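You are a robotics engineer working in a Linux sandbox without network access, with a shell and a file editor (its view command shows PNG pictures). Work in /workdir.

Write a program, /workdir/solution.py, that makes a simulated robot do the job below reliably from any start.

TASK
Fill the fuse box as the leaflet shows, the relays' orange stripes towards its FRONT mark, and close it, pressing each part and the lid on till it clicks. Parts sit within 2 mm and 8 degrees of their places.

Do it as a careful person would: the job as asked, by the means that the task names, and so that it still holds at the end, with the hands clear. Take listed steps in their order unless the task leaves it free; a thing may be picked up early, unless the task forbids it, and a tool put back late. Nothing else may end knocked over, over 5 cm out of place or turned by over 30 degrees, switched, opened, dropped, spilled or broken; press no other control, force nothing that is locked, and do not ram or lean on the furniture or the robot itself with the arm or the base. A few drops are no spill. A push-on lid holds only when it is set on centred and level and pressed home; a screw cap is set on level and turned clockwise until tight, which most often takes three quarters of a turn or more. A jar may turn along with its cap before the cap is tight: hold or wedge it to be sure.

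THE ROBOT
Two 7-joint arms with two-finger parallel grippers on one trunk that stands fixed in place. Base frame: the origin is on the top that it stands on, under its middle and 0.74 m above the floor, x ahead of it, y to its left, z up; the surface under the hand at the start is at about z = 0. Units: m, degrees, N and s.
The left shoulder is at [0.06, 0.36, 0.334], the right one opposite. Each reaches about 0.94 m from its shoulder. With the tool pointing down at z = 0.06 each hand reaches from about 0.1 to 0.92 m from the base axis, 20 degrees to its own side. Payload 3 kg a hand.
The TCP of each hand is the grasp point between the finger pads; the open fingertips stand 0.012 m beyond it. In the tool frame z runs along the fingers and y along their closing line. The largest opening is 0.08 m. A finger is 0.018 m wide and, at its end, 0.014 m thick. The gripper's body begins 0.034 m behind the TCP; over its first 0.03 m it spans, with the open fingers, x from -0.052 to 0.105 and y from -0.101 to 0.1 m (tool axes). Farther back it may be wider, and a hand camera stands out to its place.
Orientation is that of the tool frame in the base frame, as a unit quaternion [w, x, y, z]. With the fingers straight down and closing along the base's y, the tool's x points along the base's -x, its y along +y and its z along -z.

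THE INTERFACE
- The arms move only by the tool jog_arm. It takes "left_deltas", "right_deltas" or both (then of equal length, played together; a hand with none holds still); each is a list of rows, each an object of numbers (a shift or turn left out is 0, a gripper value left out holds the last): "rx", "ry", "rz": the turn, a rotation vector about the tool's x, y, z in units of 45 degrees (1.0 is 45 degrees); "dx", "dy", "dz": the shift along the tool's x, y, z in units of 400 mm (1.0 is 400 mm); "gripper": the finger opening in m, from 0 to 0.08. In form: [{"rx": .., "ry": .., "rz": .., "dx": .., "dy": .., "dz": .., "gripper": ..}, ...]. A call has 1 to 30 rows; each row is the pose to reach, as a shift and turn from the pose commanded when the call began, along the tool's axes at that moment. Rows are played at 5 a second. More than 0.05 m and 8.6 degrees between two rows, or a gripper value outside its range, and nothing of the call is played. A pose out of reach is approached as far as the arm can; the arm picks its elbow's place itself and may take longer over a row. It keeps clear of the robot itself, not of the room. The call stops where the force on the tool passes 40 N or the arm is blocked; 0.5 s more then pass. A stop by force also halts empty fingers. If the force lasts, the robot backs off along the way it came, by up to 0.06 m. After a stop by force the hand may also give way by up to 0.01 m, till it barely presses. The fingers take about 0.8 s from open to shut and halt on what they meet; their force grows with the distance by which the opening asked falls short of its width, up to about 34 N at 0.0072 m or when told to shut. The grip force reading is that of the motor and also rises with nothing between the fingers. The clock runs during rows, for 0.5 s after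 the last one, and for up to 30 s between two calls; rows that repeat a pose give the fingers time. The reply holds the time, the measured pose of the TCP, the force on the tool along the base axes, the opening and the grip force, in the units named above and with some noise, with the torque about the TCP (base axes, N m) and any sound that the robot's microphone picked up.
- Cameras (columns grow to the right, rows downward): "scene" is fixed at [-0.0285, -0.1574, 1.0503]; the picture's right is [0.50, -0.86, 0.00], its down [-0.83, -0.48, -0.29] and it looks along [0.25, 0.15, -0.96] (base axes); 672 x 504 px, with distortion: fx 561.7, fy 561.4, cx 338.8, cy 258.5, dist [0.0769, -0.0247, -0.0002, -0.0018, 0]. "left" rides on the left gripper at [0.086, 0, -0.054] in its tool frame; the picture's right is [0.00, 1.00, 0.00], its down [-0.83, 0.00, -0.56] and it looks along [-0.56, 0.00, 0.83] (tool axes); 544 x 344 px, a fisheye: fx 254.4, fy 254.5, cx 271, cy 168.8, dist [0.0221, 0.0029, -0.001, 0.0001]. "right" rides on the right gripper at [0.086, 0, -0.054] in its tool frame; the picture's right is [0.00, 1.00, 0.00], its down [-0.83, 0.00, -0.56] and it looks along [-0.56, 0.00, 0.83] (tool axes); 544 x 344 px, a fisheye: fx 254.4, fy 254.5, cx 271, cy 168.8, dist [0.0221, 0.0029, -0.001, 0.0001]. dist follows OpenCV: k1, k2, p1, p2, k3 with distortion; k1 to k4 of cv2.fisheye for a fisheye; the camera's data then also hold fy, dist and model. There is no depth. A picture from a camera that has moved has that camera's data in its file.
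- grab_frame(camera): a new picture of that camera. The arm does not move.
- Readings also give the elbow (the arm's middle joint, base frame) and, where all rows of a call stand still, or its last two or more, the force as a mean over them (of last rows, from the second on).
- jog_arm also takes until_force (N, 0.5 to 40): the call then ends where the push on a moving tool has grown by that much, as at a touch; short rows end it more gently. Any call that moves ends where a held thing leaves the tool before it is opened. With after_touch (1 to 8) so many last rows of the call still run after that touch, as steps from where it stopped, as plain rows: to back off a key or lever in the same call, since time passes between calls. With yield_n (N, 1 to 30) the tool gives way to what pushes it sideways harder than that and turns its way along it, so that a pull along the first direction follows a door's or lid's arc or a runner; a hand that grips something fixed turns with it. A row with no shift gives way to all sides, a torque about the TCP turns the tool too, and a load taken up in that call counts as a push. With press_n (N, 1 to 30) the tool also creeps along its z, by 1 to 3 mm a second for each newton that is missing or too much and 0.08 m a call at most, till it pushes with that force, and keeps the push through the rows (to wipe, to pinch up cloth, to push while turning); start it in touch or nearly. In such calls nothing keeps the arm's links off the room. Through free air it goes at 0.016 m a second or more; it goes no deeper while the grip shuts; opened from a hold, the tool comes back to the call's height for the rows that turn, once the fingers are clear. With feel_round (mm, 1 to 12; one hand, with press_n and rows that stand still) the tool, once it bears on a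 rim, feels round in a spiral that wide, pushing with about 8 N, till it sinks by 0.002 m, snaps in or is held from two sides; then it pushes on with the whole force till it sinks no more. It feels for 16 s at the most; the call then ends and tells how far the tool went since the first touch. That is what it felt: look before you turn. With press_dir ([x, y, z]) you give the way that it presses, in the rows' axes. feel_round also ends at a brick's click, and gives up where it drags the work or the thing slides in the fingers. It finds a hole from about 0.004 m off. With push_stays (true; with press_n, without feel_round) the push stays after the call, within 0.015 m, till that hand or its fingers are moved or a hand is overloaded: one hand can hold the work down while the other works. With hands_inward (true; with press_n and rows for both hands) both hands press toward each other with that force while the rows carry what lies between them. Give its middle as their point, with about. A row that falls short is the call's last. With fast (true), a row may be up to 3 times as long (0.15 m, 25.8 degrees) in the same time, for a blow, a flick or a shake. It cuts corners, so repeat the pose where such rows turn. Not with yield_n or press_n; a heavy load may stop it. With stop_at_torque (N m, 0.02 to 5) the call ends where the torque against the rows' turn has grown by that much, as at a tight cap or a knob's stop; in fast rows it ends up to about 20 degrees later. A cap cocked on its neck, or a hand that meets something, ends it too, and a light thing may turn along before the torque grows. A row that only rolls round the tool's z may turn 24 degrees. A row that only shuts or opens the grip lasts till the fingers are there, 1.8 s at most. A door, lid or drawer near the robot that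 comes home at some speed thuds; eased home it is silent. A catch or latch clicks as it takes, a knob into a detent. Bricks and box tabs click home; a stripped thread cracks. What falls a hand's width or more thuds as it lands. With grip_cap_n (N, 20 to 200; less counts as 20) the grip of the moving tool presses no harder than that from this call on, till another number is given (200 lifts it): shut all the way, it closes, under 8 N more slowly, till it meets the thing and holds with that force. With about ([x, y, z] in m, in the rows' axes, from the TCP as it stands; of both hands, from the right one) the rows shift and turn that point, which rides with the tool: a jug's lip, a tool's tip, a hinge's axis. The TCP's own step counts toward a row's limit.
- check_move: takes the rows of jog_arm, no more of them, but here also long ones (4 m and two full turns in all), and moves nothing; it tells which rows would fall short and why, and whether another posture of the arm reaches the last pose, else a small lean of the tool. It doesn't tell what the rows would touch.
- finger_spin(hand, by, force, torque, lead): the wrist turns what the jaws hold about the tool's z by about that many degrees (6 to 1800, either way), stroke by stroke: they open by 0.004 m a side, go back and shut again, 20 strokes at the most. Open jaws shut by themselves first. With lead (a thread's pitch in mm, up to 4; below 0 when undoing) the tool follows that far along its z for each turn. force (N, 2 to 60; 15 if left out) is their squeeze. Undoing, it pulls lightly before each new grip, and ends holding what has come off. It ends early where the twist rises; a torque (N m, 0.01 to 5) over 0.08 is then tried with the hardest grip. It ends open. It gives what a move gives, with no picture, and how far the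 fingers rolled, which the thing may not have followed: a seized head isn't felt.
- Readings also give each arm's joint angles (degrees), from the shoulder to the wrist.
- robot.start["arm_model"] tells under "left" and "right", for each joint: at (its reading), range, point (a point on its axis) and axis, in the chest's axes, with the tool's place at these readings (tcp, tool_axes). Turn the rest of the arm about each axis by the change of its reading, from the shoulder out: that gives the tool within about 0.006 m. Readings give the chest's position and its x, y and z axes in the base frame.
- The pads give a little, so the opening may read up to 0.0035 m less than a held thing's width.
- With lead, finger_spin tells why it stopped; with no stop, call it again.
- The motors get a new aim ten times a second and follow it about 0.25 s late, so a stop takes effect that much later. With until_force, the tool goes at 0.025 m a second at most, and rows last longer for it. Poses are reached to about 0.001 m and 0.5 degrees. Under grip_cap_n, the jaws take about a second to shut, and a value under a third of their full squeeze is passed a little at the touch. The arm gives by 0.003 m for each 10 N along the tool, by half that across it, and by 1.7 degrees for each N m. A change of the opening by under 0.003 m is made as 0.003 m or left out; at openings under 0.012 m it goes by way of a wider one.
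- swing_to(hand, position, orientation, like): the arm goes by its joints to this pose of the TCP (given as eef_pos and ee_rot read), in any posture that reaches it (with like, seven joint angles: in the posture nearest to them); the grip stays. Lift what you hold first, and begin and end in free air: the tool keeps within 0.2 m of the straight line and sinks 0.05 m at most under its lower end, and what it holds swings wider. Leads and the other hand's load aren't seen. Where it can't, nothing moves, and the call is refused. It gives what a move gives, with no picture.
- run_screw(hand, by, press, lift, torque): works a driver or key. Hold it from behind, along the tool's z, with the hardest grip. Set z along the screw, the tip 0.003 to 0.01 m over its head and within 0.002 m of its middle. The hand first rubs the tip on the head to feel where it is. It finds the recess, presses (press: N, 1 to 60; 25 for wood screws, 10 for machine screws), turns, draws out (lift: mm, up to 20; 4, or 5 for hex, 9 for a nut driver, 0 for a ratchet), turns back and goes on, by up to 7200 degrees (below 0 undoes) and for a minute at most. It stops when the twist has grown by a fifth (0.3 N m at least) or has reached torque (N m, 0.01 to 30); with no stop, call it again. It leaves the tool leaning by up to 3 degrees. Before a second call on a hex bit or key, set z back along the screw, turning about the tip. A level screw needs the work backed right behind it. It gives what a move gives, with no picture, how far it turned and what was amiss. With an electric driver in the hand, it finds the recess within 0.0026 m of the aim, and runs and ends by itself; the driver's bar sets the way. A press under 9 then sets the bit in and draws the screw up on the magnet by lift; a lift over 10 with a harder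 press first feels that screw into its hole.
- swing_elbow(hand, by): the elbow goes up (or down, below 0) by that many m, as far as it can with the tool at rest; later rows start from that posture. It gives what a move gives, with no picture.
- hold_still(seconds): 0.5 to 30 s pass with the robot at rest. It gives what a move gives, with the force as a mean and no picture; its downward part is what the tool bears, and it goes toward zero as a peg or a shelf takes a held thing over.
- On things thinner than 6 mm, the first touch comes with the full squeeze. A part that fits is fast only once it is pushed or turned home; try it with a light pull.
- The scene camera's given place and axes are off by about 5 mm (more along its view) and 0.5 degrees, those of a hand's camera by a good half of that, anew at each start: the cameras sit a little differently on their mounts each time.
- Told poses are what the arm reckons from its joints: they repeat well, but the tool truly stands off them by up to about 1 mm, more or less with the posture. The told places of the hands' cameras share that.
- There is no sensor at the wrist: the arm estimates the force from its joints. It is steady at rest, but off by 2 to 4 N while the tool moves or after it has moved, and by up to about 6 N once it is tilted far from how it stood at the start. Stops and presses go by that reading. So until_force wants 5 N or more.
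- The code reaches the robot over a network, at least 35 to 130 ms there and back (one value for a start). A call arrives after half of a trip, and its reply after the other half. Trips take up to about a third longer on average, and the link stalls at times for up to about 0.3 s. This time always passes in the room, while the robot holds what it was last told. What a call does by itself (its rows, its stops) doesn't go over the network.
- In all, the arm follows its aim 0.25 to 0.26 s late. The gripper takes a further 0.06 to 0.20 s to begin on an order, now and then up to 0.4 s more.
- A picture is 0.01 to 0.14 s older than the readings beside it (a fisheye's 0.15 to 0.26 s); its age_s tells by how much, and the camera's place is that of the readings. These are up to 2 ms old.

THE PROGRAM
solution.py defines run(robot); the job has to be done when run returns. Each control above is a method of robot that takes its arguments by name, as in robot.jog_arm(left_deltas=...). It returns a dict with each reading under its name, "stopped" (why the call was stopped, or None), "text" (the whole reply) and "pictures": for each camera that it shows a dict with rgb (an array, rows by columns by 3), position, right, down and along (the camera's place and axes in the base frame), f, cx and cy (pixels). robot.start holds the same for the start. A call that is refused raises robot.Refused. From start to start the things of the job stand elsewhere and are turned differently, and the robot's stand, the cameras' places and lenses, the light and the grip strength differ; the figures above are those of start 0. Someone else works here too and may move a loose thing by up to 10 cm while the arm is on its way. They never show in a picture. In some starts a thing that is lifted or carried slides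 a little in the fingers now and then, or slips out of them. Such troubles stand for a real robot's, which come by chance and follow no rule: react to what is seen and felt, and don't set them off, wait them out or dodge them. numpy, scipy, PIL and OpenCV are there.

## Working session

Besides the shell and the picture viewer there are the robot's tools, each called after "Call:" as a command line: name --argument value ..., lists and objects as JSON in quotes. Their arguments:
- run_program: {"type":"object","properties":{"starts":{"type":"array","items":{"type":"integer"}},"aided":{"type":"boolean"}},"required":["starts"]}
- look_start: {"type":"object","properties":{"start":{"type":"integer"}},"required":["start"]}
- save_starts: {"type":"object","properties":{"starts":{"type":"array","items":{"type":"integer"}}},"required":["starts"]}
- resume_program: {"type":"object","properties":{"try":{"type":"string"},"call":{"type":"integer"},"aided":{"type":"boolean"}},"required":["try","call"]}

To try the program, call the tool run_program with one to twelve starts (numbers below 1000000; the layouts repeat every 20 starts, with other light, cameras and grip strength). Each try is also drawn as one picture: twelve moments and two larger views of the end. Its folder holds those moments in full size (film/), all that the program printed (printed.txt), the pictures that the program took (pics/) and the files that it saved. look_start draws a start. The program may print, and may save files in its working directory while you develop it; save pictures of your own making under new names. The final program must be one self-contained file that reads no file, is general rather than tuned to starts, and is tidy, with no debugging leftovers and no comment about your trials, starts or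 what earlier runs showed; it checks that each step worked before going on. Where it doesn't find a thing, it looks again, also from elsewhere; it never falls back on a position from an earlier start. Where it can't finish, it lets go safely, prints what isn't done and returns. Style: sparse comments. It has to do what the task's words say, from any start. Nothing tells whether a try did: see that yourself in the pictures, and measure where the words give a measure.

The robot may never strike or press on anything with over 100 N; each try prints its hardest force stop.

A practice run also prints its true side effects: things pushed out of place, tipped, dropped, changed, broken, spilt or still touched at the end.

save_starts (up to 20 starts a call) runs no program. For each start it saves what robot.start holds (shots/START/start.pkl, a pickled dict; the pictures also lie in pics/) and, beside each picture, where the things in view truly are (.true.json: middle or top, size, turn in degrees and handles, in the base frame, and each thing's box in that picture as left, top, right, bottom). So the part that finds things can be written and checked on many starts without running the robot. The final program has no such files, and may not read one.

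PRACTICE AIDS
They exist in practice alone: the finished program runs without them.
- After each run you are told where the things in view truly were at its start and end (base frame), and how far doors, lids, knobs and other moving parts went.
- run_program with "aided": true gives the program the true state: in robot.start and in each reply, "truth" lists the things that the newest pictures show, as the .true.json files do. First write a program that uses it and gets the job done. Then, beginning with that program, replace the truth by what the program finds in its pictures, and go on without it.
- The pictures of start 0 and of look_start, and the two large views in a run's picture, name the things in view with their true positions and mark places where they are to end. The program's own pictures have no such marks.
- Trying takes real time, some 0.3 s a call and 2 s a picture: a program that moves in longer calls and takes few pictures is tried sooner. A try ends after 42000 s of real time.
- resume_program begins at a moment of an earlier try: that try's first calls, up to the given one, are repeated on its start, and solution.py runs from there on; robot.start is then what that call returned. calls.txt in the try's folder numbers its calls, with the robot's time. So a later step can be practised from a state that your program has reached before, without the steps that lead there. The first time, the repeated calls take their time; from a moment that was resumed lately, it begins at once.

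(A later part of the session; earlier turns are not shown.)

```bash
cd /workdir && wc -l src/*.py dev/*.py && cat src/a_kit.py src/b_view.py
```

```text
   159 src/a_kit.py
   208 src/b_view.py
   336 src/c_parts.py
   203 src/d_arm.py
   142 src/e_job.py
   208 src/f_plan.py
   112 src/g_find.py
   270 src/h_job.py
    60 dev/ba.py
    46 dev/ba2.py
    42 dev/base.py
    16 dev/collect.py
    65 dev/edge.py
     8 dev/edit.py
    30 dev/exp1.py
    32 dev/exp2.py
    16 dev/exp3.py
    19 dev/exp4.py
    87 dev/hook.py
    35 dev/kin.py
    60 dev/load.py
    11 dev/loose.py
    37 dev/plantest.py
    44 dev/ptest.py
     6 dev/resume.py
     9 dev/show.py
     4 dev/state.py
    31 dev/vis.py
  2296 total
"""Fill the fuse box as its leaflet shows and close it. Lengths are in mm."""
import time
from contextlib import suppress
from dataclasses import dataclass, replace
from functools import cache, cached_property
from itertools import islice, product

import cv2
import numpy as np
from scipy.optimize import least_squares
from scipy.spatial.transform import Rotation


class Setback(Exception):
    """A step did not work and has to be tried again."""


class Slipped(Setback):
    """What was held has left the fingers."""


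# ---------------------------------------------------------------- geometry

X, Y, Z = np.eye(3)


def turn(axis, degrees):
    return Rotation.from_rotvec(np.multiply(axis, degrees), degrees=True).as_matrix()


def turn_of(matrix):
    return Rotation.from_matrix(matrix).as_rotvec(degrees=True)


def norm(v):
    return np.linalg.norm(v, axis=-1)


def grid(*axes):
    return np.stack(np.meshgrid(*axes, indexing="ij"), -1).astype(float)


class Pose:
    def __init__(self, p=(0, 0, 0), R=np.eye(3)):
        self.p, self.R = np.array(p, float), R

    def __matmul__(self, other):
        if isinstance(other, Pose):
            return Pose(self @ other.p, self.R @ other.R)
        return np.asarray(other) @ self.R.T + self.p

    def __add__(self, shift):
        return Pose(self.p + shift, self.R)

    @property
    def inv(self):
        return Pose(-self.p @ self.R, self.R.T)

    def nudged(self, v):
        """Shifted and turned by six numbers in its own axes."""
        return self @ Pose(v[:3], turn(v[3:6], 1))

    def towards(self, other, share):
        spin = turn(turn_of(self.R.T @ other.R), share)
        return Pose(self.p + share * (other.p - self.p), self.R @ spin)

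    def gap(self, other):
        return norm(other.p - self.p), norm(turn_of(self.R.T @ other.R))


class Solid:
    """A cuboid. Without a colour it may look like anything."""

    def __init__(self, pose, size, colour=None):
        self.pose, self.half, self.colour = pose, np.array(size, float) / 2, colour

    @classmethod
    def between(cls, low, high, colour=None):
        return cls(Pose(np.add(low, high) / 2), np.abs(np.subtract(high, low)), colour)

    @classmethod
    def standing(cls, x, y, length, width, foot, top, colour=None):
        return cls(Pose((x, y, (foot + top) / 2)), (length, width, top - foot), colour)

    def placed(self, frame, colour=None):
        return Solid(frame @ self.pose, 2 * self.half, colour or self.colour)

    def corners(self):
        return self.pose @ (grid(*[(-1, 1)] * 3).reshape(-1, 3) * self.half)

    def skin(self, spacing):
        counts = np.ceil(2 * self.half / spacing).astype(int) + 1
        unit = grid(*[np.linspace(-1, 1, n) for n in counts]).reshape(-1, 3)
        return self.pose @ (unit[np.abs(unit).max(1) == 1] * self.half)

    def dots(self, spacing):
        """Evenly scattered surface points, each with its normal and its share of the area."""
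        rows = []
        for normal in np.r_[np.eye(3), -np.eye(3)]:
            area = 4 * self.half[normal == 0].prod()
            count = np.arange(max(1, round(area / spacing ** 2))) + 0.5
            unit = np.tile(normal, (len(count), 1))
            unit[:, normal == 0] = 2 * np.c_[count / len(count), count * 0.618034 % 1] - 1
            rows += [np.r_[self.pose @ (u * self.half), normal, area / len(count)] for u in unit]
        return np.array(rows)

    def distance(self, points):
        out = np.abs(self.pose.inv @ points) - self.half
        return norm(np.maximum(out, 0)) + np.minimum(out.max(-1), 0)

    def entry(self, origin, rays):
        """How far each ray runs before it enters; inf where it misses."""
        start, way = self.pose.inv @ origin, rays @ self.pose.R + 1e-12
        a, b = (-self.half - start) / way, (self.half - start) / way
        near, far = np.minimum(a, b).max(-1), np.maximum(a, b).min(-1)
        return np.where((near < far) & (near > 0), near, np.inf)


def first_hit(solids, origin, rays):
    return np.min([s.entry(origin, rays) for s in solids] + [np.full(rays.shape[:-1], np.inf)], 0)


def clearance(solids, points, most=20):
    low, high = points.min(0) - most, points.max(0) + most
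    near = [s for s in solids
            if np.all(np.abs(s.pose.p - (low + high) / 2)
                      < (high - low) / 2 + np.abs(s.pose.R) @ s.half)]
    return min([s.distance(points).min() for s in near] + [most])


# ---------------------------------------------------------------- the kit
# Kit frame: origin on the table under the box's middle, FRONT towards -x.

BOARD_TOP, BOX_TOP = 12, 50
BOX_SIZE = (121, 216)
LABEL_ROWS = (
    (18.8, (86.1, 42.2, -2.0, -37.6, -66.0, -93.9), (11, 9.5, 14.5, 9, 14, 11)),
    (-17.3, (86.5, 43.5, 0.6, -42.9, -86.0), (10, 10, 10, 10, 10)),
    (-57.3, (94.5, 67.5, 40.9, 13.7, -13.5, -40.2, -67.9, -94.5), (10, 10, 7.5, 10, 10, 10, 11, 10)),
)
LABELS = np.array([(x, y, BOX_TOP) for x, ys, _ in LABEL_ROWS for y in ys])
LABEL_REACH = np.concatenate([row[2] for row in LABEL_ROWS])

BOARD = Solid.standing(79, -6.5, 313, 537, 0, BOARD_TOP, "board")
BOX = [Solid.standing(0, 0, 129, 223, BOARD_TOP, 43.5, "box"),
       Solid.standing(0, 0, *BOX_SIZE, 43.5, BOX_TOP, "box")]
PRINT = [Solid.standing(x, y, 8, 2 * reach + 2, BOX_TOP, BOX_TOP + 0.1, "white")
         for (x, y, _), reach in zip(LABELS, LABEL_REACH)]
FILLED_BOX = Solid.standing(0, 0, *BOX_SIZE, BOARD_TOP, 64)
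HOLDERS = ([Solid.standing(x, 235, 37, 37, BOARD_TOP, 24.5, "white") for x in (-28, 42, 112)]
           + [Solid.standing(x, 168, 29, 26.5, BOARD_TOP, 24.5, "white") for x in (-28, 42, 112)]
           + [Solid.standing(x, y, 22.5, 24.5, BOARD_TOP, 17, "white")
              for x, y in ((127, -160), (127, -205), (127, -250), (177, -182), (177, -228))]
           + [Solid.standing(x, y, 28, 14, BOARD_TOP, 20.3, "white")
              for x in (-28, 47) for y in (-152, -188, -224, -260)])
LEAFLET = Solid(Pose((240, 0, 0), turn(Y, 30.5)) @ Pose((10, 0, 155)), (20, 430, 320))
ROOM = [Solid.between((-500, -900, -200), (500, 900, 0), "wood"),
        Solid.between((430, -900, 0), (630, 900, 900)),
        Solid.between((-500, -815, 0), (500, -615, 900)), LEAFLET]


# ---------------------------------------------------------------- hands and cameras

DOWN = np.diag([-1.0, 1.0, -1.0])
TIP = 12.9
CAMERA = Pose((86, 0, -54.6), turn(Y, -34.24) @ turn(Z, 90))
PALM = [Solid.between((-33, -101, -140), (33, 101, -34)),
        Solid.between((-53, -32, -140), (106, 32, -34))]


def fingers(opening):
    inner = opening / 2
    return [Solid.between((-width, side * (inner + near), low), (width, side * (inner + far), high))
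            for side in (-1, 1)
            for width, near, far, low, high in ((9, 0, 14, -8, TIP), (10.5, 3, 24, -20, -8),
                                                (10.5, 12, 34, -34, -20))]


class View:
    """A fisheye picture with the pose of the hand that took it."""

    def __init__(self, picture, tool, mount, opening):
        self.rgb, self.opening = picture["rgb"], opening
        self.focal = np.array([picture["f"], picture["fy"]])
        self.middle = np.array([picture["cx"], picture["cy"]])
        self.warp = np.r_[picture["dist"][::-1], 1]
        self.size = np.array(self.rgb.shape[1::-1])
        self.grey = self.rgb.astype(np.float32).mean(-1)
        self.set_pose(tool, mount)

    def set_pose(self, tool, mount):
        self.tool, self.pose = tool, tool @ mount
        self.hand = [s.placed(tool, "grey") for s in fingers(self.opening) + PALM[:1]]

    @cached_property
    def toned(self):
        return np.sqrt(self.rgb.astype(np.float32) + 6)

    @property
    def all_pixels(self):
        return grid(*map(np.arange, self.size)).transpose(1, 0, 2)

    @cached_property
    def all_rays(self):
        return self.rays(self.all_pixels).astype(np.float32)

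    def project(self, points, pose=None):
        q = (pose or self.pose).inv @ points
        radius = norm(q[..., :2]) + 1e-9
        angle = np.arctan2(radius, q[..., 2])
        scale = angle * np.polyval(self.warp, angle ** 2) / radius
        return q[..., :2] * scale[..., None] * self.focal + self.middle

    def rays(self, pixels):
        flat = (pixels - self.middle) / self.focal
        angle = bent = norm(flat) + 1e-9
        for _ in range(5):
            angle = bent / np.polyval(self.warp, angle ** 2)
        return np.concatenate([flat * (np.sin(angle) / bent)[..., None],
                               np.cos(angle)[..., None]], -1) @ self.pose.R.T

    def covers(self, pixels):
        inside = np.all((pixels > 3) & (pixels < self.size - 4), -1)
        return inside & (norm((pixels - self.middle) / self.focal) < 1.04)

    def sees(self, points, solids=()):
        rays = points - self.pose.p
        free = first_hit(self.hand + list(solids), self.pose.p, rays / norm(rays)[..., None])
        return self.covers(self.project(points)) & (free > norm(rays) - 1)


def sample(image, pixels, method=cv2.INTER_LINEAR):
    flat = pixels.reshape(len(pixels), -1, 2).astype(np.float32)
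    values = cv2.remap(image, flat[..., 0], flat[..., 1], method)
    return values.reshape(pixels.shape[:-1] + image.shape[2:])


# ---------------------------------------------------------------- finding the box

def find_box(view):
    """Rough pose of the kit: a dark rectangle with the white labels on it."""
    step = 1.5
    plan = grid(np.arange(0, 620, step), np.arange(-400, 400, step), [BOX_TOP])[:, :, 0]
    seen = view.sees(plan)
    image = np.log(sample(view.grey, view.project(plan)) + 10)
    image = np.where(seen, image - np.median(image[seen]), 0).astype(np.float32)
    cells = grid(*[np.arange(-96, 97) * step] * 2)
    outside = (np.abs(cells) - np.divide(BOX_SIZE, 2)).max(-1)
    text = np.any([np.all(np.abs(cells - label[:2]) < (3.5, reach - 1), -1)
                   for label, reach in zip(LABELS, LABEL_REACH)], 0)
    blank, around = (outside < 0) & ~text, (outside > 8) & (outside < 20)
    pattern = (text / text.sum() + 0.5 * around / around.sum()
               - 1.5 * blank / blank.sum()).astype(np.float32)

    def match(yaw):
        turned = cv2.warpAffine(pattern, cv2.getRotationMatrix2D((96, 96), yaw, 1), pattern.shape)
        score = cv2.filter2D(image, -1, turned, borderType=cv2.BORDER_CONSTANT)
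        return score.max(), yaw, plan.reshape(-1, 3)[score.argmax()] * (1, 1, 0)

    rough = max(map(match, range(-180, 180, 5)), key=lambda m: m[0])[1]
    _, yaw, place = max(map(match, rough + np.arange(-3, 3.1, 0.5)), key=lambda m: m[0])
    return Pose(place, turn(Z, yaw))


def read_labels(view, kit):
    """The socket labels that are in plain sight, and their pixel centres."""
    points, pixels = [], []
    for label, reach in zip(LABELS, LABEL_REACH):
        centre = label
        patch = grid(np.linspace(-6.3, 6.3, 43), np.linspace(-reach - 0.6, reach + 0.6, 75), [0])[:, :, 0]
        if not view.sees(kit @ (centre + patch[::21, ::37])).all():
            continue
        for _ in range(5):
            grey = sample(view.grey, view.project(kit @ (centre + patch)))
            dark, bright = np.percentile(grey, (35, 98))
            ink = np.clip(grey - dark - 0.15 * (bright - dark), 0, None) + 1e-6
            peak = cv2.dilate(cv2.GaussianBlur(grey, (0, 0), 1).max(0)[None], np.ones((1, 17)))
            ink /= np.maximum(cv2.GaussianBlur(peak, (0, 0), 5) - dark, 10)
            centre = centre + np.tensordot(ink, patch, 2) / ink.sum()
        if bright > dark + 25 and np.percentile(grey[[0, -1]], 95) < dark + 0.35 * (bright - dark):
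            points.append(label)
            pixels.append(view.project(kit @ centre))
    return np.reshape(points, (-1, 3)), np.reshape(pixels, (-1, 2))


def levelled(pose):
    return Pose(pose.p * (1, 1, 0), turn(Z, turn_of(pose.R)[2]))


def align(view, box, read, leeway):
    """The box's pose as this one view has it, and how many of the points read in it agree."""
    start, move = box, np.zeros(6)
    for _ in range(3):
        points, pixels = read(box)

        def misses(v):
            return np.r_[(view.project(start.nudged(v) @ points) - pixels).ravel() / 0.25, v / leeway]

        move = least_squares(misses, move, loss="soft_l1").x
        box = start.nudged(move)
    return box, int(np.sum(norm(view.project(box @ points) - pixels) < 0.8))


def fit_labels(view, box, leeway=(8, 8, 8, 1, 1, 2)):
    return align(view, box, lambda guess: read_labels(view, guess), leeway)


class Lettering:
    """The look of the empty box's labels, half by half, to find them again where parts hide some."""
    STEP, REACH = 0.25, 16
    SPOTS = np.concatenate([LABELS + side * LABEL_REACH[:, None] * Y for side in (-0.45, 0.45)])
    PATCH = STEP * grid(range(-13 - REACH, 17 + REACH), range(-22 - REACH, 23 + REACH), [0])[:, :, 0]
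    CORE = np.s_[REACH:-REACH, REACH:-REACH]

    def __init__(self):
        self.looks = np.zeros((len(self.SPOTS),) + self.PATCH[self.CORE].shape[:2], np.float32)

    def patches(self, view, box, solids=()):
        rim = self.SPOTS[:, None] + grid((-4, 0, 4.5), (-6, -2, 2, 6), [0]).reshape(-1, 3)
        for index in np.flatnonzero(view.sees(box @ rim, solids).all(1)):
            yield index, np.sqrt(sample(view.grey, view.project(box @ (self.SPOTS[index] + self.PATCH))))

    def learn(self, view, box):
        box, count = fit_labels(view, box)
        for index, patch in self.patches(view, box) if count >= 6 else ():
            core = patch[self.CORE]
            self.looks[index] += (core - core.mean()) * (150 / norm(box @ self.SPOTS[index] - view.pose.p)) ** 8

    def read(self, view, box, solids):
        points, pixels = [], []
        for index, patch in self.patches(view, box, solids):
            match = cv2.matchTemplate(patch, self.looks[index], cv2.TM_CCOEFF_NORMED)
            peak = np.array(np.unravel_index(match.argmax(), match.shape)) - self.REACH
            if self.looks[index].any() and match.max() > 0.8 and np.abs(peak).max() < self.REACH:
                points.append(self.SPOTS[index])
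                pixels.append(view.project(box @ (points[-1] + (*self.STEP * peak, 0))))
        return np.reshape(points, (-1, 3)), np.reshape(pixels, (-1, 2))

    def fit(self, view, box, solids):
        return align(view, box, lambda guess: self.read(view, guess, solids), (1.5, 1.5, 0.3, 0.08, 0.08, 0.4))


def fit_mount(views, kit, mount):
    """Camera mount and kit pose from several views of the labels; the kit's height is known."""
    loose = (8, 8, 8, 2, 2, 1)
    readings = []
    for view in views:
        seen, count = fit_labels(view, kit, leeway=loose)
        if count >= 6:
            points, pixels = read_labels(view, seen)
            good = norm(view.project(seen @ points) - pixels) < 0.8
            readings.append((view, points[good], pixels[good]))
    if len(readings) < 3:
        raise Setback("too few views show the box's labels")

    def unpack(v):
        return kit.nudged([v[0], v[1], 0, 0, 0, v[2]]), mount.nudged(v[3:9])

    def misses(v):
        box, camera = unpack(v)
        out = [v[3:6] / 5, v[6:9] / 0.6]
        for (view, points, pixels), slop in zip(readings, v[9:].reshape(-1, 6)):
            off = view.project(box @ points, view.tool.nudged(slop) @ camera) - pixels
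            out += [off.ravel() / 0.15, slop[:3] / 0.3, slop[3:] / 0.05]
        return np.concatenate(out)

    return unpack(least_squares(misses, np.zeros(9 + 6 * len(readings))).x)
```

```bash
cd /workdir && cat src/c_parts.py
```

```text
# ---------------------------------------------------------------- colours

# Hue in degrees, least and most saturation.
TINTS = {"neutral": (90, 0, 0.02), "board": (172, 0.06, 0.09), "wood": (68, 0.07, 0.1),
         "pink": (10, 0.11, 0.3), "red": (34, 0.2, 1), "amber": (57, 0.16, 1),
         "yellow": (81, 0.19, 1), "green": (160, 0.19, 1), "blue": (249, 0.14, 1)}
LIGHT = ("neutral", "grey", "white", "label")
AMBER = ("amber", "orange", "brown", "brass")
LOOKALIKES = {**dict.fromkeys(LIGHT, LIGHT + ("black", "box")), **dict.fromkeys(AMBER, AMBER),
              **dict.fromkeys(("grey", "white"), LIGHT + ("black",)), "black": ("black", "box")}


def colour_maps(rgb, on_board, on_box):
    """For each colour, how much each pixel speaks for it, from -1 to 1."""
    def gap(chroma, name):
        hue, least, most = TINTS[name]
        turned = chroma * np.complex64(np.exp(-1j * np.radians(hue)))
        return np.abs(turned - np.clip(turned.real, least, most)) + (on_board & (name == "wood"))

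    smooth = cv2.GaussianBlur(rgb.astype(np.float32), (0, 0), 0.7) + 4
    red, green, blue = np.moveaxis(smooth, -1, 0)
    chroma = 0.707 * (red - green) + 0.408j * (red + green - 2 * blue)
    total, value = smooth.sum(-1), smooth.max(-1)
    board, wood = (gap(chroma / total, name) < 0.03 for name in ("board", "wood"))
    ground = np.float32((board | wood) & (value > 0.5 * np.median(value))) + 1e-6
    lit = ground * value / (1 + 0.4 * wood)
    light = (cv2.blur(lit, (71, 71)) + 0.05 * lit.sum() / ground.sum()) / (cv2.blur(ground, (71, 71)) + 0.05)
    # Glare adds white but takes no colour away, so bright pixels are not scaled down.
    chroma /= np.where(on_board, np.minimum(total, 2.8 * light), total)
    gaps = {name: gap(chroma, name) for name in TINTS}
    best, second = np.partition(list(gaps.values()), 1, axis=0)[:2]
    maps = {name: np.tanh((np.where(g > best, best, second) - g) / 0.025) for name, g in gaps.items()}

    if on_box.any():
        sheen = np.where(on_box, value, np.median(value[on_box])).clip(0, 255).astype(np.uint8)
        light = np.where(on_box, 3.6 * cv2.medianBlur(sheen, 101), light)

    def brighter(share):
        return np.tanh(np.log(value / light / share) / 0.25)

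    maps["black"] = np.maximum(np.minimum(maps["neutral"], -brighter(0.7)),
                               np.minimum(np.maximum(maps["neutral"], maps["board"]), -brighter(0.35)))
    maps["grey"] = maps["white"] = np.minimum(maps["neutral"], brighter(0.45))
    maps["brown"] = np.minimum(maps["amber"], -brighter(1.4))
    maps["orange"] = np.minimum(maps["amber"], brighter(0.8))
    maps["label"] = np.maximum(maps["neutral"], np.minimum(maps["board"], 0))
    maps["brass"] = np.maximum(np.maximum(maps["amber"], maps["yellow"]), 0)
    return {name: m.astype(np.float32) for name, m in maps.items()}


class Sight:
    """A view together with the known things that hide parts in it or look like them."""

    def __init__(self, view, things):
        self.view, self.maps = view, {}
        self.depth = np.full(view.grey.shape, 2000, np.float32)
        self.shows = np.full(view.grey.shape, -1)
        self.things = list(things) + view.hand
        rays = view.all_rays
        for index, solid in enumerate(self.things):
            way, radius = solid.pose.p - view.pose.p, norm(solid.half)
            cone = np.sqrt(way @ way - radius ** 2) if way @ way > radius ** 2 else -np.inf
            near = np.nonzero(rays @ way > cone)
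            depth = solid.entry(view.pose.p, rays[near])
            front = depth < self.depth[near]
            near = near[0][front], near[1][front]
            self.depth[near], self.shows[near] = depth[front], index
        self.depth[~view.covers(view.all_pixels)] = 0
        on_board = self.showing(lambda colour: colour not in ("wood", None))
        on_box = self.showing(lambda colour: colour == "box")
        self.colours = colour_maps(view.rgb, cv2.erode(on_board, np.ones((5, 5))) > 0, on_box > 0)

    def showing(self, test):
        return np.array([test(thing.colour) for thing in self.things] + [False], np.uint8)[self.shows]

    def evidence(self, colour):
        """Where a known thing explains the colour, it says nothing for a part."""
        if colour not in self.maps:
            alike = self.showing(lambda other: other is None or other in LOOKALIKES.get(colour, [colour]))
            self.maps[colour] = np.minimum(self.colours[colour], 1 - cv2.dilate(alike, np.ones((3, 3))))
        return self.maps[colour]

    def look_up(self, points):
        pixels = self.view.project(points).astype(np.float32)
        depth = cv2.remap(self.depth, pixels[..., 0], pixels[..., 1], cv2.INTER_NEAREST)
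        return pixels, norm(points - self.view.pose.p) < depth + 1.5


# ---------------------------------------------------------------- the parts
# Part frame: origin in the middle of the top face, z out of it, a relay's stripe towards -x.

class Kind:
    """A shape: body, pins and the mark on its top; bite is how deep the fingers take it."""

    def __init__(self, name, size, bite, mark, pins=()):
        self.name, self.size, self.bite = name, np.array(size, float), bite
        self.body = Solid.standing(0, 0, *size[:2], -size[2], 0)
        self.pins = [Solid.standing(x, 0, length, width, -size[2] - depth, -size[2], colour)
                     for x, length, width, depth, colour in pins]
        self.corners = np.concatenate([solid.corners() for solid in [self.body] + self.pins])
        self.height = -self.corners[:, 2].min()
        self.mark = Solid.standing(mark[0], 0, *mark[1:3], -0.01, 0.01, mark[3])
        self.keyed = mark[0] != 0
        body, mark = self.body.dots(np.cbrt(self.size.prod()) / 8), self.mark.dots(1.2)
        self.skins = [(None, body[self.mark.distance(body[:, :3]) > 0.5])]
        if self.mark.colour:
            self.skins.append((self.mark.colour, mark[mark[:, 5] > 0] * (1, 1, 1, 1, 1, 1, 2)))
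        self.skins += [(pin.colour, pin.dots(pin.half[0] / 3)) for pin in self.pins]


CUBE = Kind("cube relay", (28, 28, 25), 9, (-11.3, 3.4, 25, "amber"), [(0, 20, 20, 11, "brass")])
MICRO = Kind("micro relay", (22, 15, 25), 9, (-8.3, 3, 11.5, "amber"), [(0, 16, 10, 11, "brass")])
CARTRIDGE = Kind("cartridge fuse", (12, 14, 22), 8, (0, 7.5, 11.5, "label"))
BLADE = Kind("blade fuse", (19, 5, 12), 6, (0, 6, 4, None), [(x, 5.2, 0.8, 7, "neutral") for x in (-4.6, 4.6)])
# The lid's handle is its body; the clear shell says nothing in a picture.
LID = Kind("lid", (14, 56, 15), 10.5, (0, 1, 1, None), [(0, 129, 223, 25, "white")])
LID.skins = LID.skins[:1]


class Part:
    """A part, the place of its top when it is home, and where it was last seen, both in the kit's frame."""

    def __init__(self, kind, colour, place):
        self.kind, self.colour, self.place = kind, colour, Pose(place)
        self.name, self.depth = f"{colour} {kind.name}", BOX_TOP + kind.height - place[2]
        self.pose, self.home, self.tried = None, False, []

    def solids(self, pose):
        return [self.kind.body.placed(pose, self.colour)] + [pin.placed(pose) for pin in self.kind.pins]

    def rate(self, p, R, sights, thin=1, marks=True):
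        return agreement(self.kind, self.colour, p, R, sights, thin, marks)[0]

    def quality(self, pose, sights):
        """From -1 to 1, how well the pictures bear out this pose."""
        score, area = agreement(self.kind, self.colour, pose.p[None], pose.R[None], sights)
        return score[0] / (area[0] + 150)

    def right_way_round(self, pose, sights):
        """The pose turned about its z so that the stripe is where the pictures show it."""
        yaws = range(0, 360, 90 if self.kind is CUBE else 180 if self.kind.keyed else 360)
        poses = [pose @ Pose(R=turn(Z, yaw)) for yaw in yaws]
        scores = [self.quality(turned, sights) + 0.02 * (turned is poses[0]) for turned in poses]
        if len(poses) > 1: print("stripe", np.array(scores))
        return poses[np.argmax(scores)]

    def snap(self, pose, sights, leeway):
        kind = self.kind
        marked = [kind.mark] * bool(kind.mark.colour) + kind.pins * (not kind.keyed)
        return snap([kind.body] + marked, pose, sights, leeway)

    def fit(self, pose, sights, floors, spread, thin=1, marks=True):
        def rate(p, R):
            corners = self.kind.corners @ R.transpose(0, 2, 1) + p[:, None]
            sunk = floor_under(corners.mean(1), floors) - corners[..., 2].min(1)
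            return self.rate(p, R, sights, thin, marks) - 40 * np.maximum(sunk, 0) ** 2

        return climb(rate, pose, spread, self.kind.body.pose.p)


def leaflet_steps():
    """The leaflet's plan, step by step; each row runs from the left to the right."""
    def row(kind, colours, x, ys, top):
        return [Part(kind, colour, (x, y, top)) for colour, y in zip(colours.split(), ys)]

    return [row(CUBE, "black grey black", 41.5, (86.2, 42.2, -1.8), 63),
            row(MICRO, "blue white blue", 41.5, (-37.8, -65.8, -93.8), 63),
            row(CARTRIDGE, "green pink yellow blue red", 0.4, (86.4, 43.2, 0, -43.2, -86.4), 63),
            row(BLADE, "red blue orange yellow", -37.5, (94.5, 67.5, 40.5, 13.5), 58),
            row(BLADE, "red green brown blue", -37.5, (-13.5, -40.5, -67.5, -94.5), 58),
            row(LID, "black", 0, [0], 83.5)]


def agreement(kind, colour, p, R, sights, thin=1, marks=True):
    """For many poses: the picture area for the part less that against it, and their sum."""
    score, area = np.zeros((2, len(p)))
    for sight in sights:
        eye = np.einsum("bi,bij->bj", sight.view.pose.p - p, R)
        for shade, dots in kind.skins[:None if marks else 1]:
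            dots = dots[::thin]
            rays = eye[:, None] - dots[:, :3]
            reach = norm(rays)
            weight = np.maximum((rays * dots[:, 3:6]).sum(-1), 0) * dots[:, 6] * thin * 250 ** 2 / reach ** 3
            if shade and dots[0, 2] < -1:
                weight *= np.isinf(kind.body.entry(dots[:, :3], rays))
            pixels, visible = sight.look_up(dots[:, :3] @ R.transpose(0, 2, 1) + p[:, None])
            weight *= visible
            evidence = weight * sample(sight.evidence(shade or colour), pixels)
            score += evidence.sum(1)
            area += np.abs(evidence).sum(1)
    return score, area


def climb(rate, pose, spread, centre, rounds=7):
    """Random search for the best-rated pose near a given one."""
    rng, mean, spread = np.random.default_rng(0), np.zeros(6), np.array(spread, float)
    for _ in range(rounds):
        moves = mean + spread * rng.normal(size=(70, 6))
        moves[0] = mean
        R = turn(moves[:, 3:], 1) @ pose.R
        p = pose @ centre + moves[:, :3] - R @ centre
        scores = rate(p, R)
        elite = moves[np.argsort(-scores)[:10]]
        mean, spread = elite.mean(0), 0.45 * spread + 0.55 * elite.std(0)
    best = scores.argmax()
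    return scores[best], Pose(p[best], R[best])


def outline(body, view):
    """Points on the visible edges of a cuboid, in its own frame, and the edges' directions."""
    eye, points, ways = body.pose.inv @ view.pose.p, [np.zeros((0, 3))], [np.zeros((0, 3))]
    for way in np.eye(3):
        for corner in grid(*[(0,) if along else (-1, 1) for along in way]).reshape(-1, 3):
            if np.any(eye * corner > body.half) and (body.half[2] > 0.1 or corner[2] > 0):
                ends = view.project(body.pose @ ((corner + [way, -way]) * body.half))
                count = int(min(norm(ends[0] - ends[1]) / 5, 12))
                shares = (np.arange(count) + 0.5) / max(count, 1) * 1.7 - 0.85
                points.append((corner + shares[:, None] * way) * body.half)
                ways.append(np.tile(way, (count, 1)))
    return np.concatenate(points), np.concatenate(ways)


def find_edges(view, points, ways, reach):
    """The nearest strong edge across each point: its pixel, its normal and its weight."""
    pixels = view.project(points)
    along = view.project(points + 0.1 * ways) - pixels
    along /= norm(along)[:, None]
    across, steps = along[:, ::-1] * (1, -1), np.arange(-reach - 1, reach + 1.01, 0.25)
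    strip = (pixels[:, None, None] + steps[:, None, None] * across[:, None, None]
             + np.arange(-2, 3)[:, None] * along[:, None, None])
    profile = sample(view.toned, strip, cv2.INTER_CUBIC).mean(2)
    slope, steps = norm(profile[:, 6:] - profile[:, :-6]), steps[4:-4]
    before, here, after = slope[:, :-2], slope[:, 1:-1], slope[:, 2:]
    strength = (here > before) * (here >= after) * here * np.exp(-(steps / reach) ** 2)
    shifts = steps + 0.125 * (before - after) / np.minimum(before - 2 * here + after, -1e-6)
    shift = np.clip(shifts[np.arange(len(points)), strength.argmax(1)], -reach, reach)
    return pixels + shift[:, None] * across, across, np.minimum(strength.max(1), 1)


def snap(solids, pose, sights, leeway):
    """Refine a pose by laying the edges of its cuboids on those in the pictures."""
    move = np.zeros(6)
    for reach in (3, 2, 1.5):
        edges, now = [], pose.nudged(move)
        for sight, solid in product(sights, solids):
            points, ways = outline(solid.placed(now), sight.view)
            if len(points):
                points = solid.pose @ points
                visible = sight.look_up((now @ points)[None])[1][0]
                if solid is not solids[0]:
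                    rays = now.inv @ sight.view.pose.p - points
                    visible &= np.isinf(solids[0].entry(points + 0.002 * rays, rays))
                pixels, across, weight = find_edges(sight.view, now @ points, ways @ now.R.T, reach)
                edges.append((sight.view, points, pixels, across * (weight * visible)[:, None]))

        def misses(v):
            at = pose.nudged(v)
            return np.concatenate([((view.project(at @ points) - pixels) * across).sum(1)
                                   for view, points, pixels, across in edges])

        for _ in range(4):
            off = misses(move)
            slopes = np.array([misses(move + 0.01 * step) - off for step in np.eye(6)]) / 0.01
            trust, stiff = 1 / (0.25 + (2 * off / reach) ** 2), 1 / np.square(leeway)
            move -= np.linalg.solve(slopes * trust @ slopes.T + np.diag(stiff), slopes * trust @ off + stiff * move)
    return pose.nudged(move)


# ---------------------------------------------------------------- searching

def floor_under(points, floors):
    """The height of the highest of the level solids under each point."""
    tops = [np.where(np.all(np.abs(s.pose.inv @ points)[..., :2] < s.half[:2], -1), s.pose.p[2] + s.half[2], 0)
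            for s in floors]
    return np.max(tops, 0)


def laid_flat(kind, pose, floors):
    """The nearest pose in which the part lies flat on the floor under it."""
    up, middle = pose.R[2], pose @ kind.body.pose.p
    axis = np.sign(up) * (np.abs(up) == np.abs(up).max())
    R = Rotation.align_vectors([Z], [pose.R @ axis])[0].as_matrix() @ pose.R
    flat = Pose(middle - R @ kind.body.pose.p, R)
    return flat + Z * (floor_under(middle, floors) - (flat @ kind.corners)[:, 2].min())


def likely_spots(part, sights, floors, middle, reach):
    """Where several pictures agree on the part's colour."""
    plan = middle * (1, 1, 0) + grid(*[np.arange(-r, r + 1, 2) for r in reach], [0])[:, :, 0]
    plan[..., 2] = floor_under(plan, floors)
    kind, layers = part.kind, []
    for height in (kind.size.min() / 2, kind.height - kind.size[2] / 2):
        total, count = np.zeros((2,) + plan.shape[:2])
        for sight in sights:
            pixels, visible = sight.look_up(plan + height * Z)
            total += visible * sample(sight.evidence(part.colour), pixels)
            count += visible
        layers.append(cv2.GaussianBlur(np.maximum(total / (count + 1), 0), (0, 0), kind.size.mean() / 8))
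    votes, spots = np.max(layers, 0), []
    while len(spots) < 3 and votes.max() > 0.1:
        spots.append(plan.reshape(-1, 3)[votes.argmax()])
        votes[norm(plan[..., :2] - spots[-1][:2]) < kind.size.max()] = 0
    return spots


def nearest(sights, point, count=6):
    seeing = [sight for sight in sights if sight.view.sees(point[None])[0]]
    return sorted(seeing, key=lambda sight: norm(sight.view.pose.p - point))[:count]


def resting_poses(part, sights, floors, spot):
    """Scored poses of the part at rest near a spot, the best first: the shape decides, then the marks."""
    kind, found = part.kind, []
    offsets = np.arange(-2, 3) * kind.size.max() / 7
    trials = grid(offsets, offsets, [0, 5], np.arange(0, 180, 15)).reshape(-1, 4)
    for attitude in (np.eye(3), turn(X, 180), turn(X, 90), turn(Y, 90)):
        R = turn(trials[:, 3:] * Z, 1) @ attitude
        p = (spot + trials[:, :3] - R @ kind.body.pose.p) * (1, 1, 0)
        p[:, 2] = floor_under(p + R @ kind.body.pose.p, floors) + trials[:, 2] - (kind.corners @ attitude[2]).min()
        best = part.rate(p, R, sights, 6, marks=False).argmax()
        found.append(part.fit(Pose(p[best], R[best]), sights, floors, (2, 2, 1.5, 3, 3, 7), 3, marks=False))
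    return lookalikes(part, max(found, key=lambda f: f[0])[1], sights, floors)


def lookalikes(part, pose, sights, floors):
    """Scored poses that fill about the same space as this one, the best first."""
    kind, centre, found = part.kind, part.kind.body.pose, []
    for R in Rotation.create_group("O").as_matrix().round():
        twin = not kind.keyed and R[:, 0] @ (4, 2, 1) < 0
        if not twin and np.abs(np.abs(R) @ kind.size - kind.size).max() < 3.5:
            found.append(pose @ centre @ Pose(R=R) @ centre.inv)
    scores = part.rate(np.array([f.p for f in found]), np.array([f.R for f in found]), sights)
    found = [part.fit(found[i], sights, floors, (1, 1, 1, 2, 2, 2), 2) for i in np.argsort(-scores)[:4]]
    return sorted(found, key=lambda f: -f[0])
```

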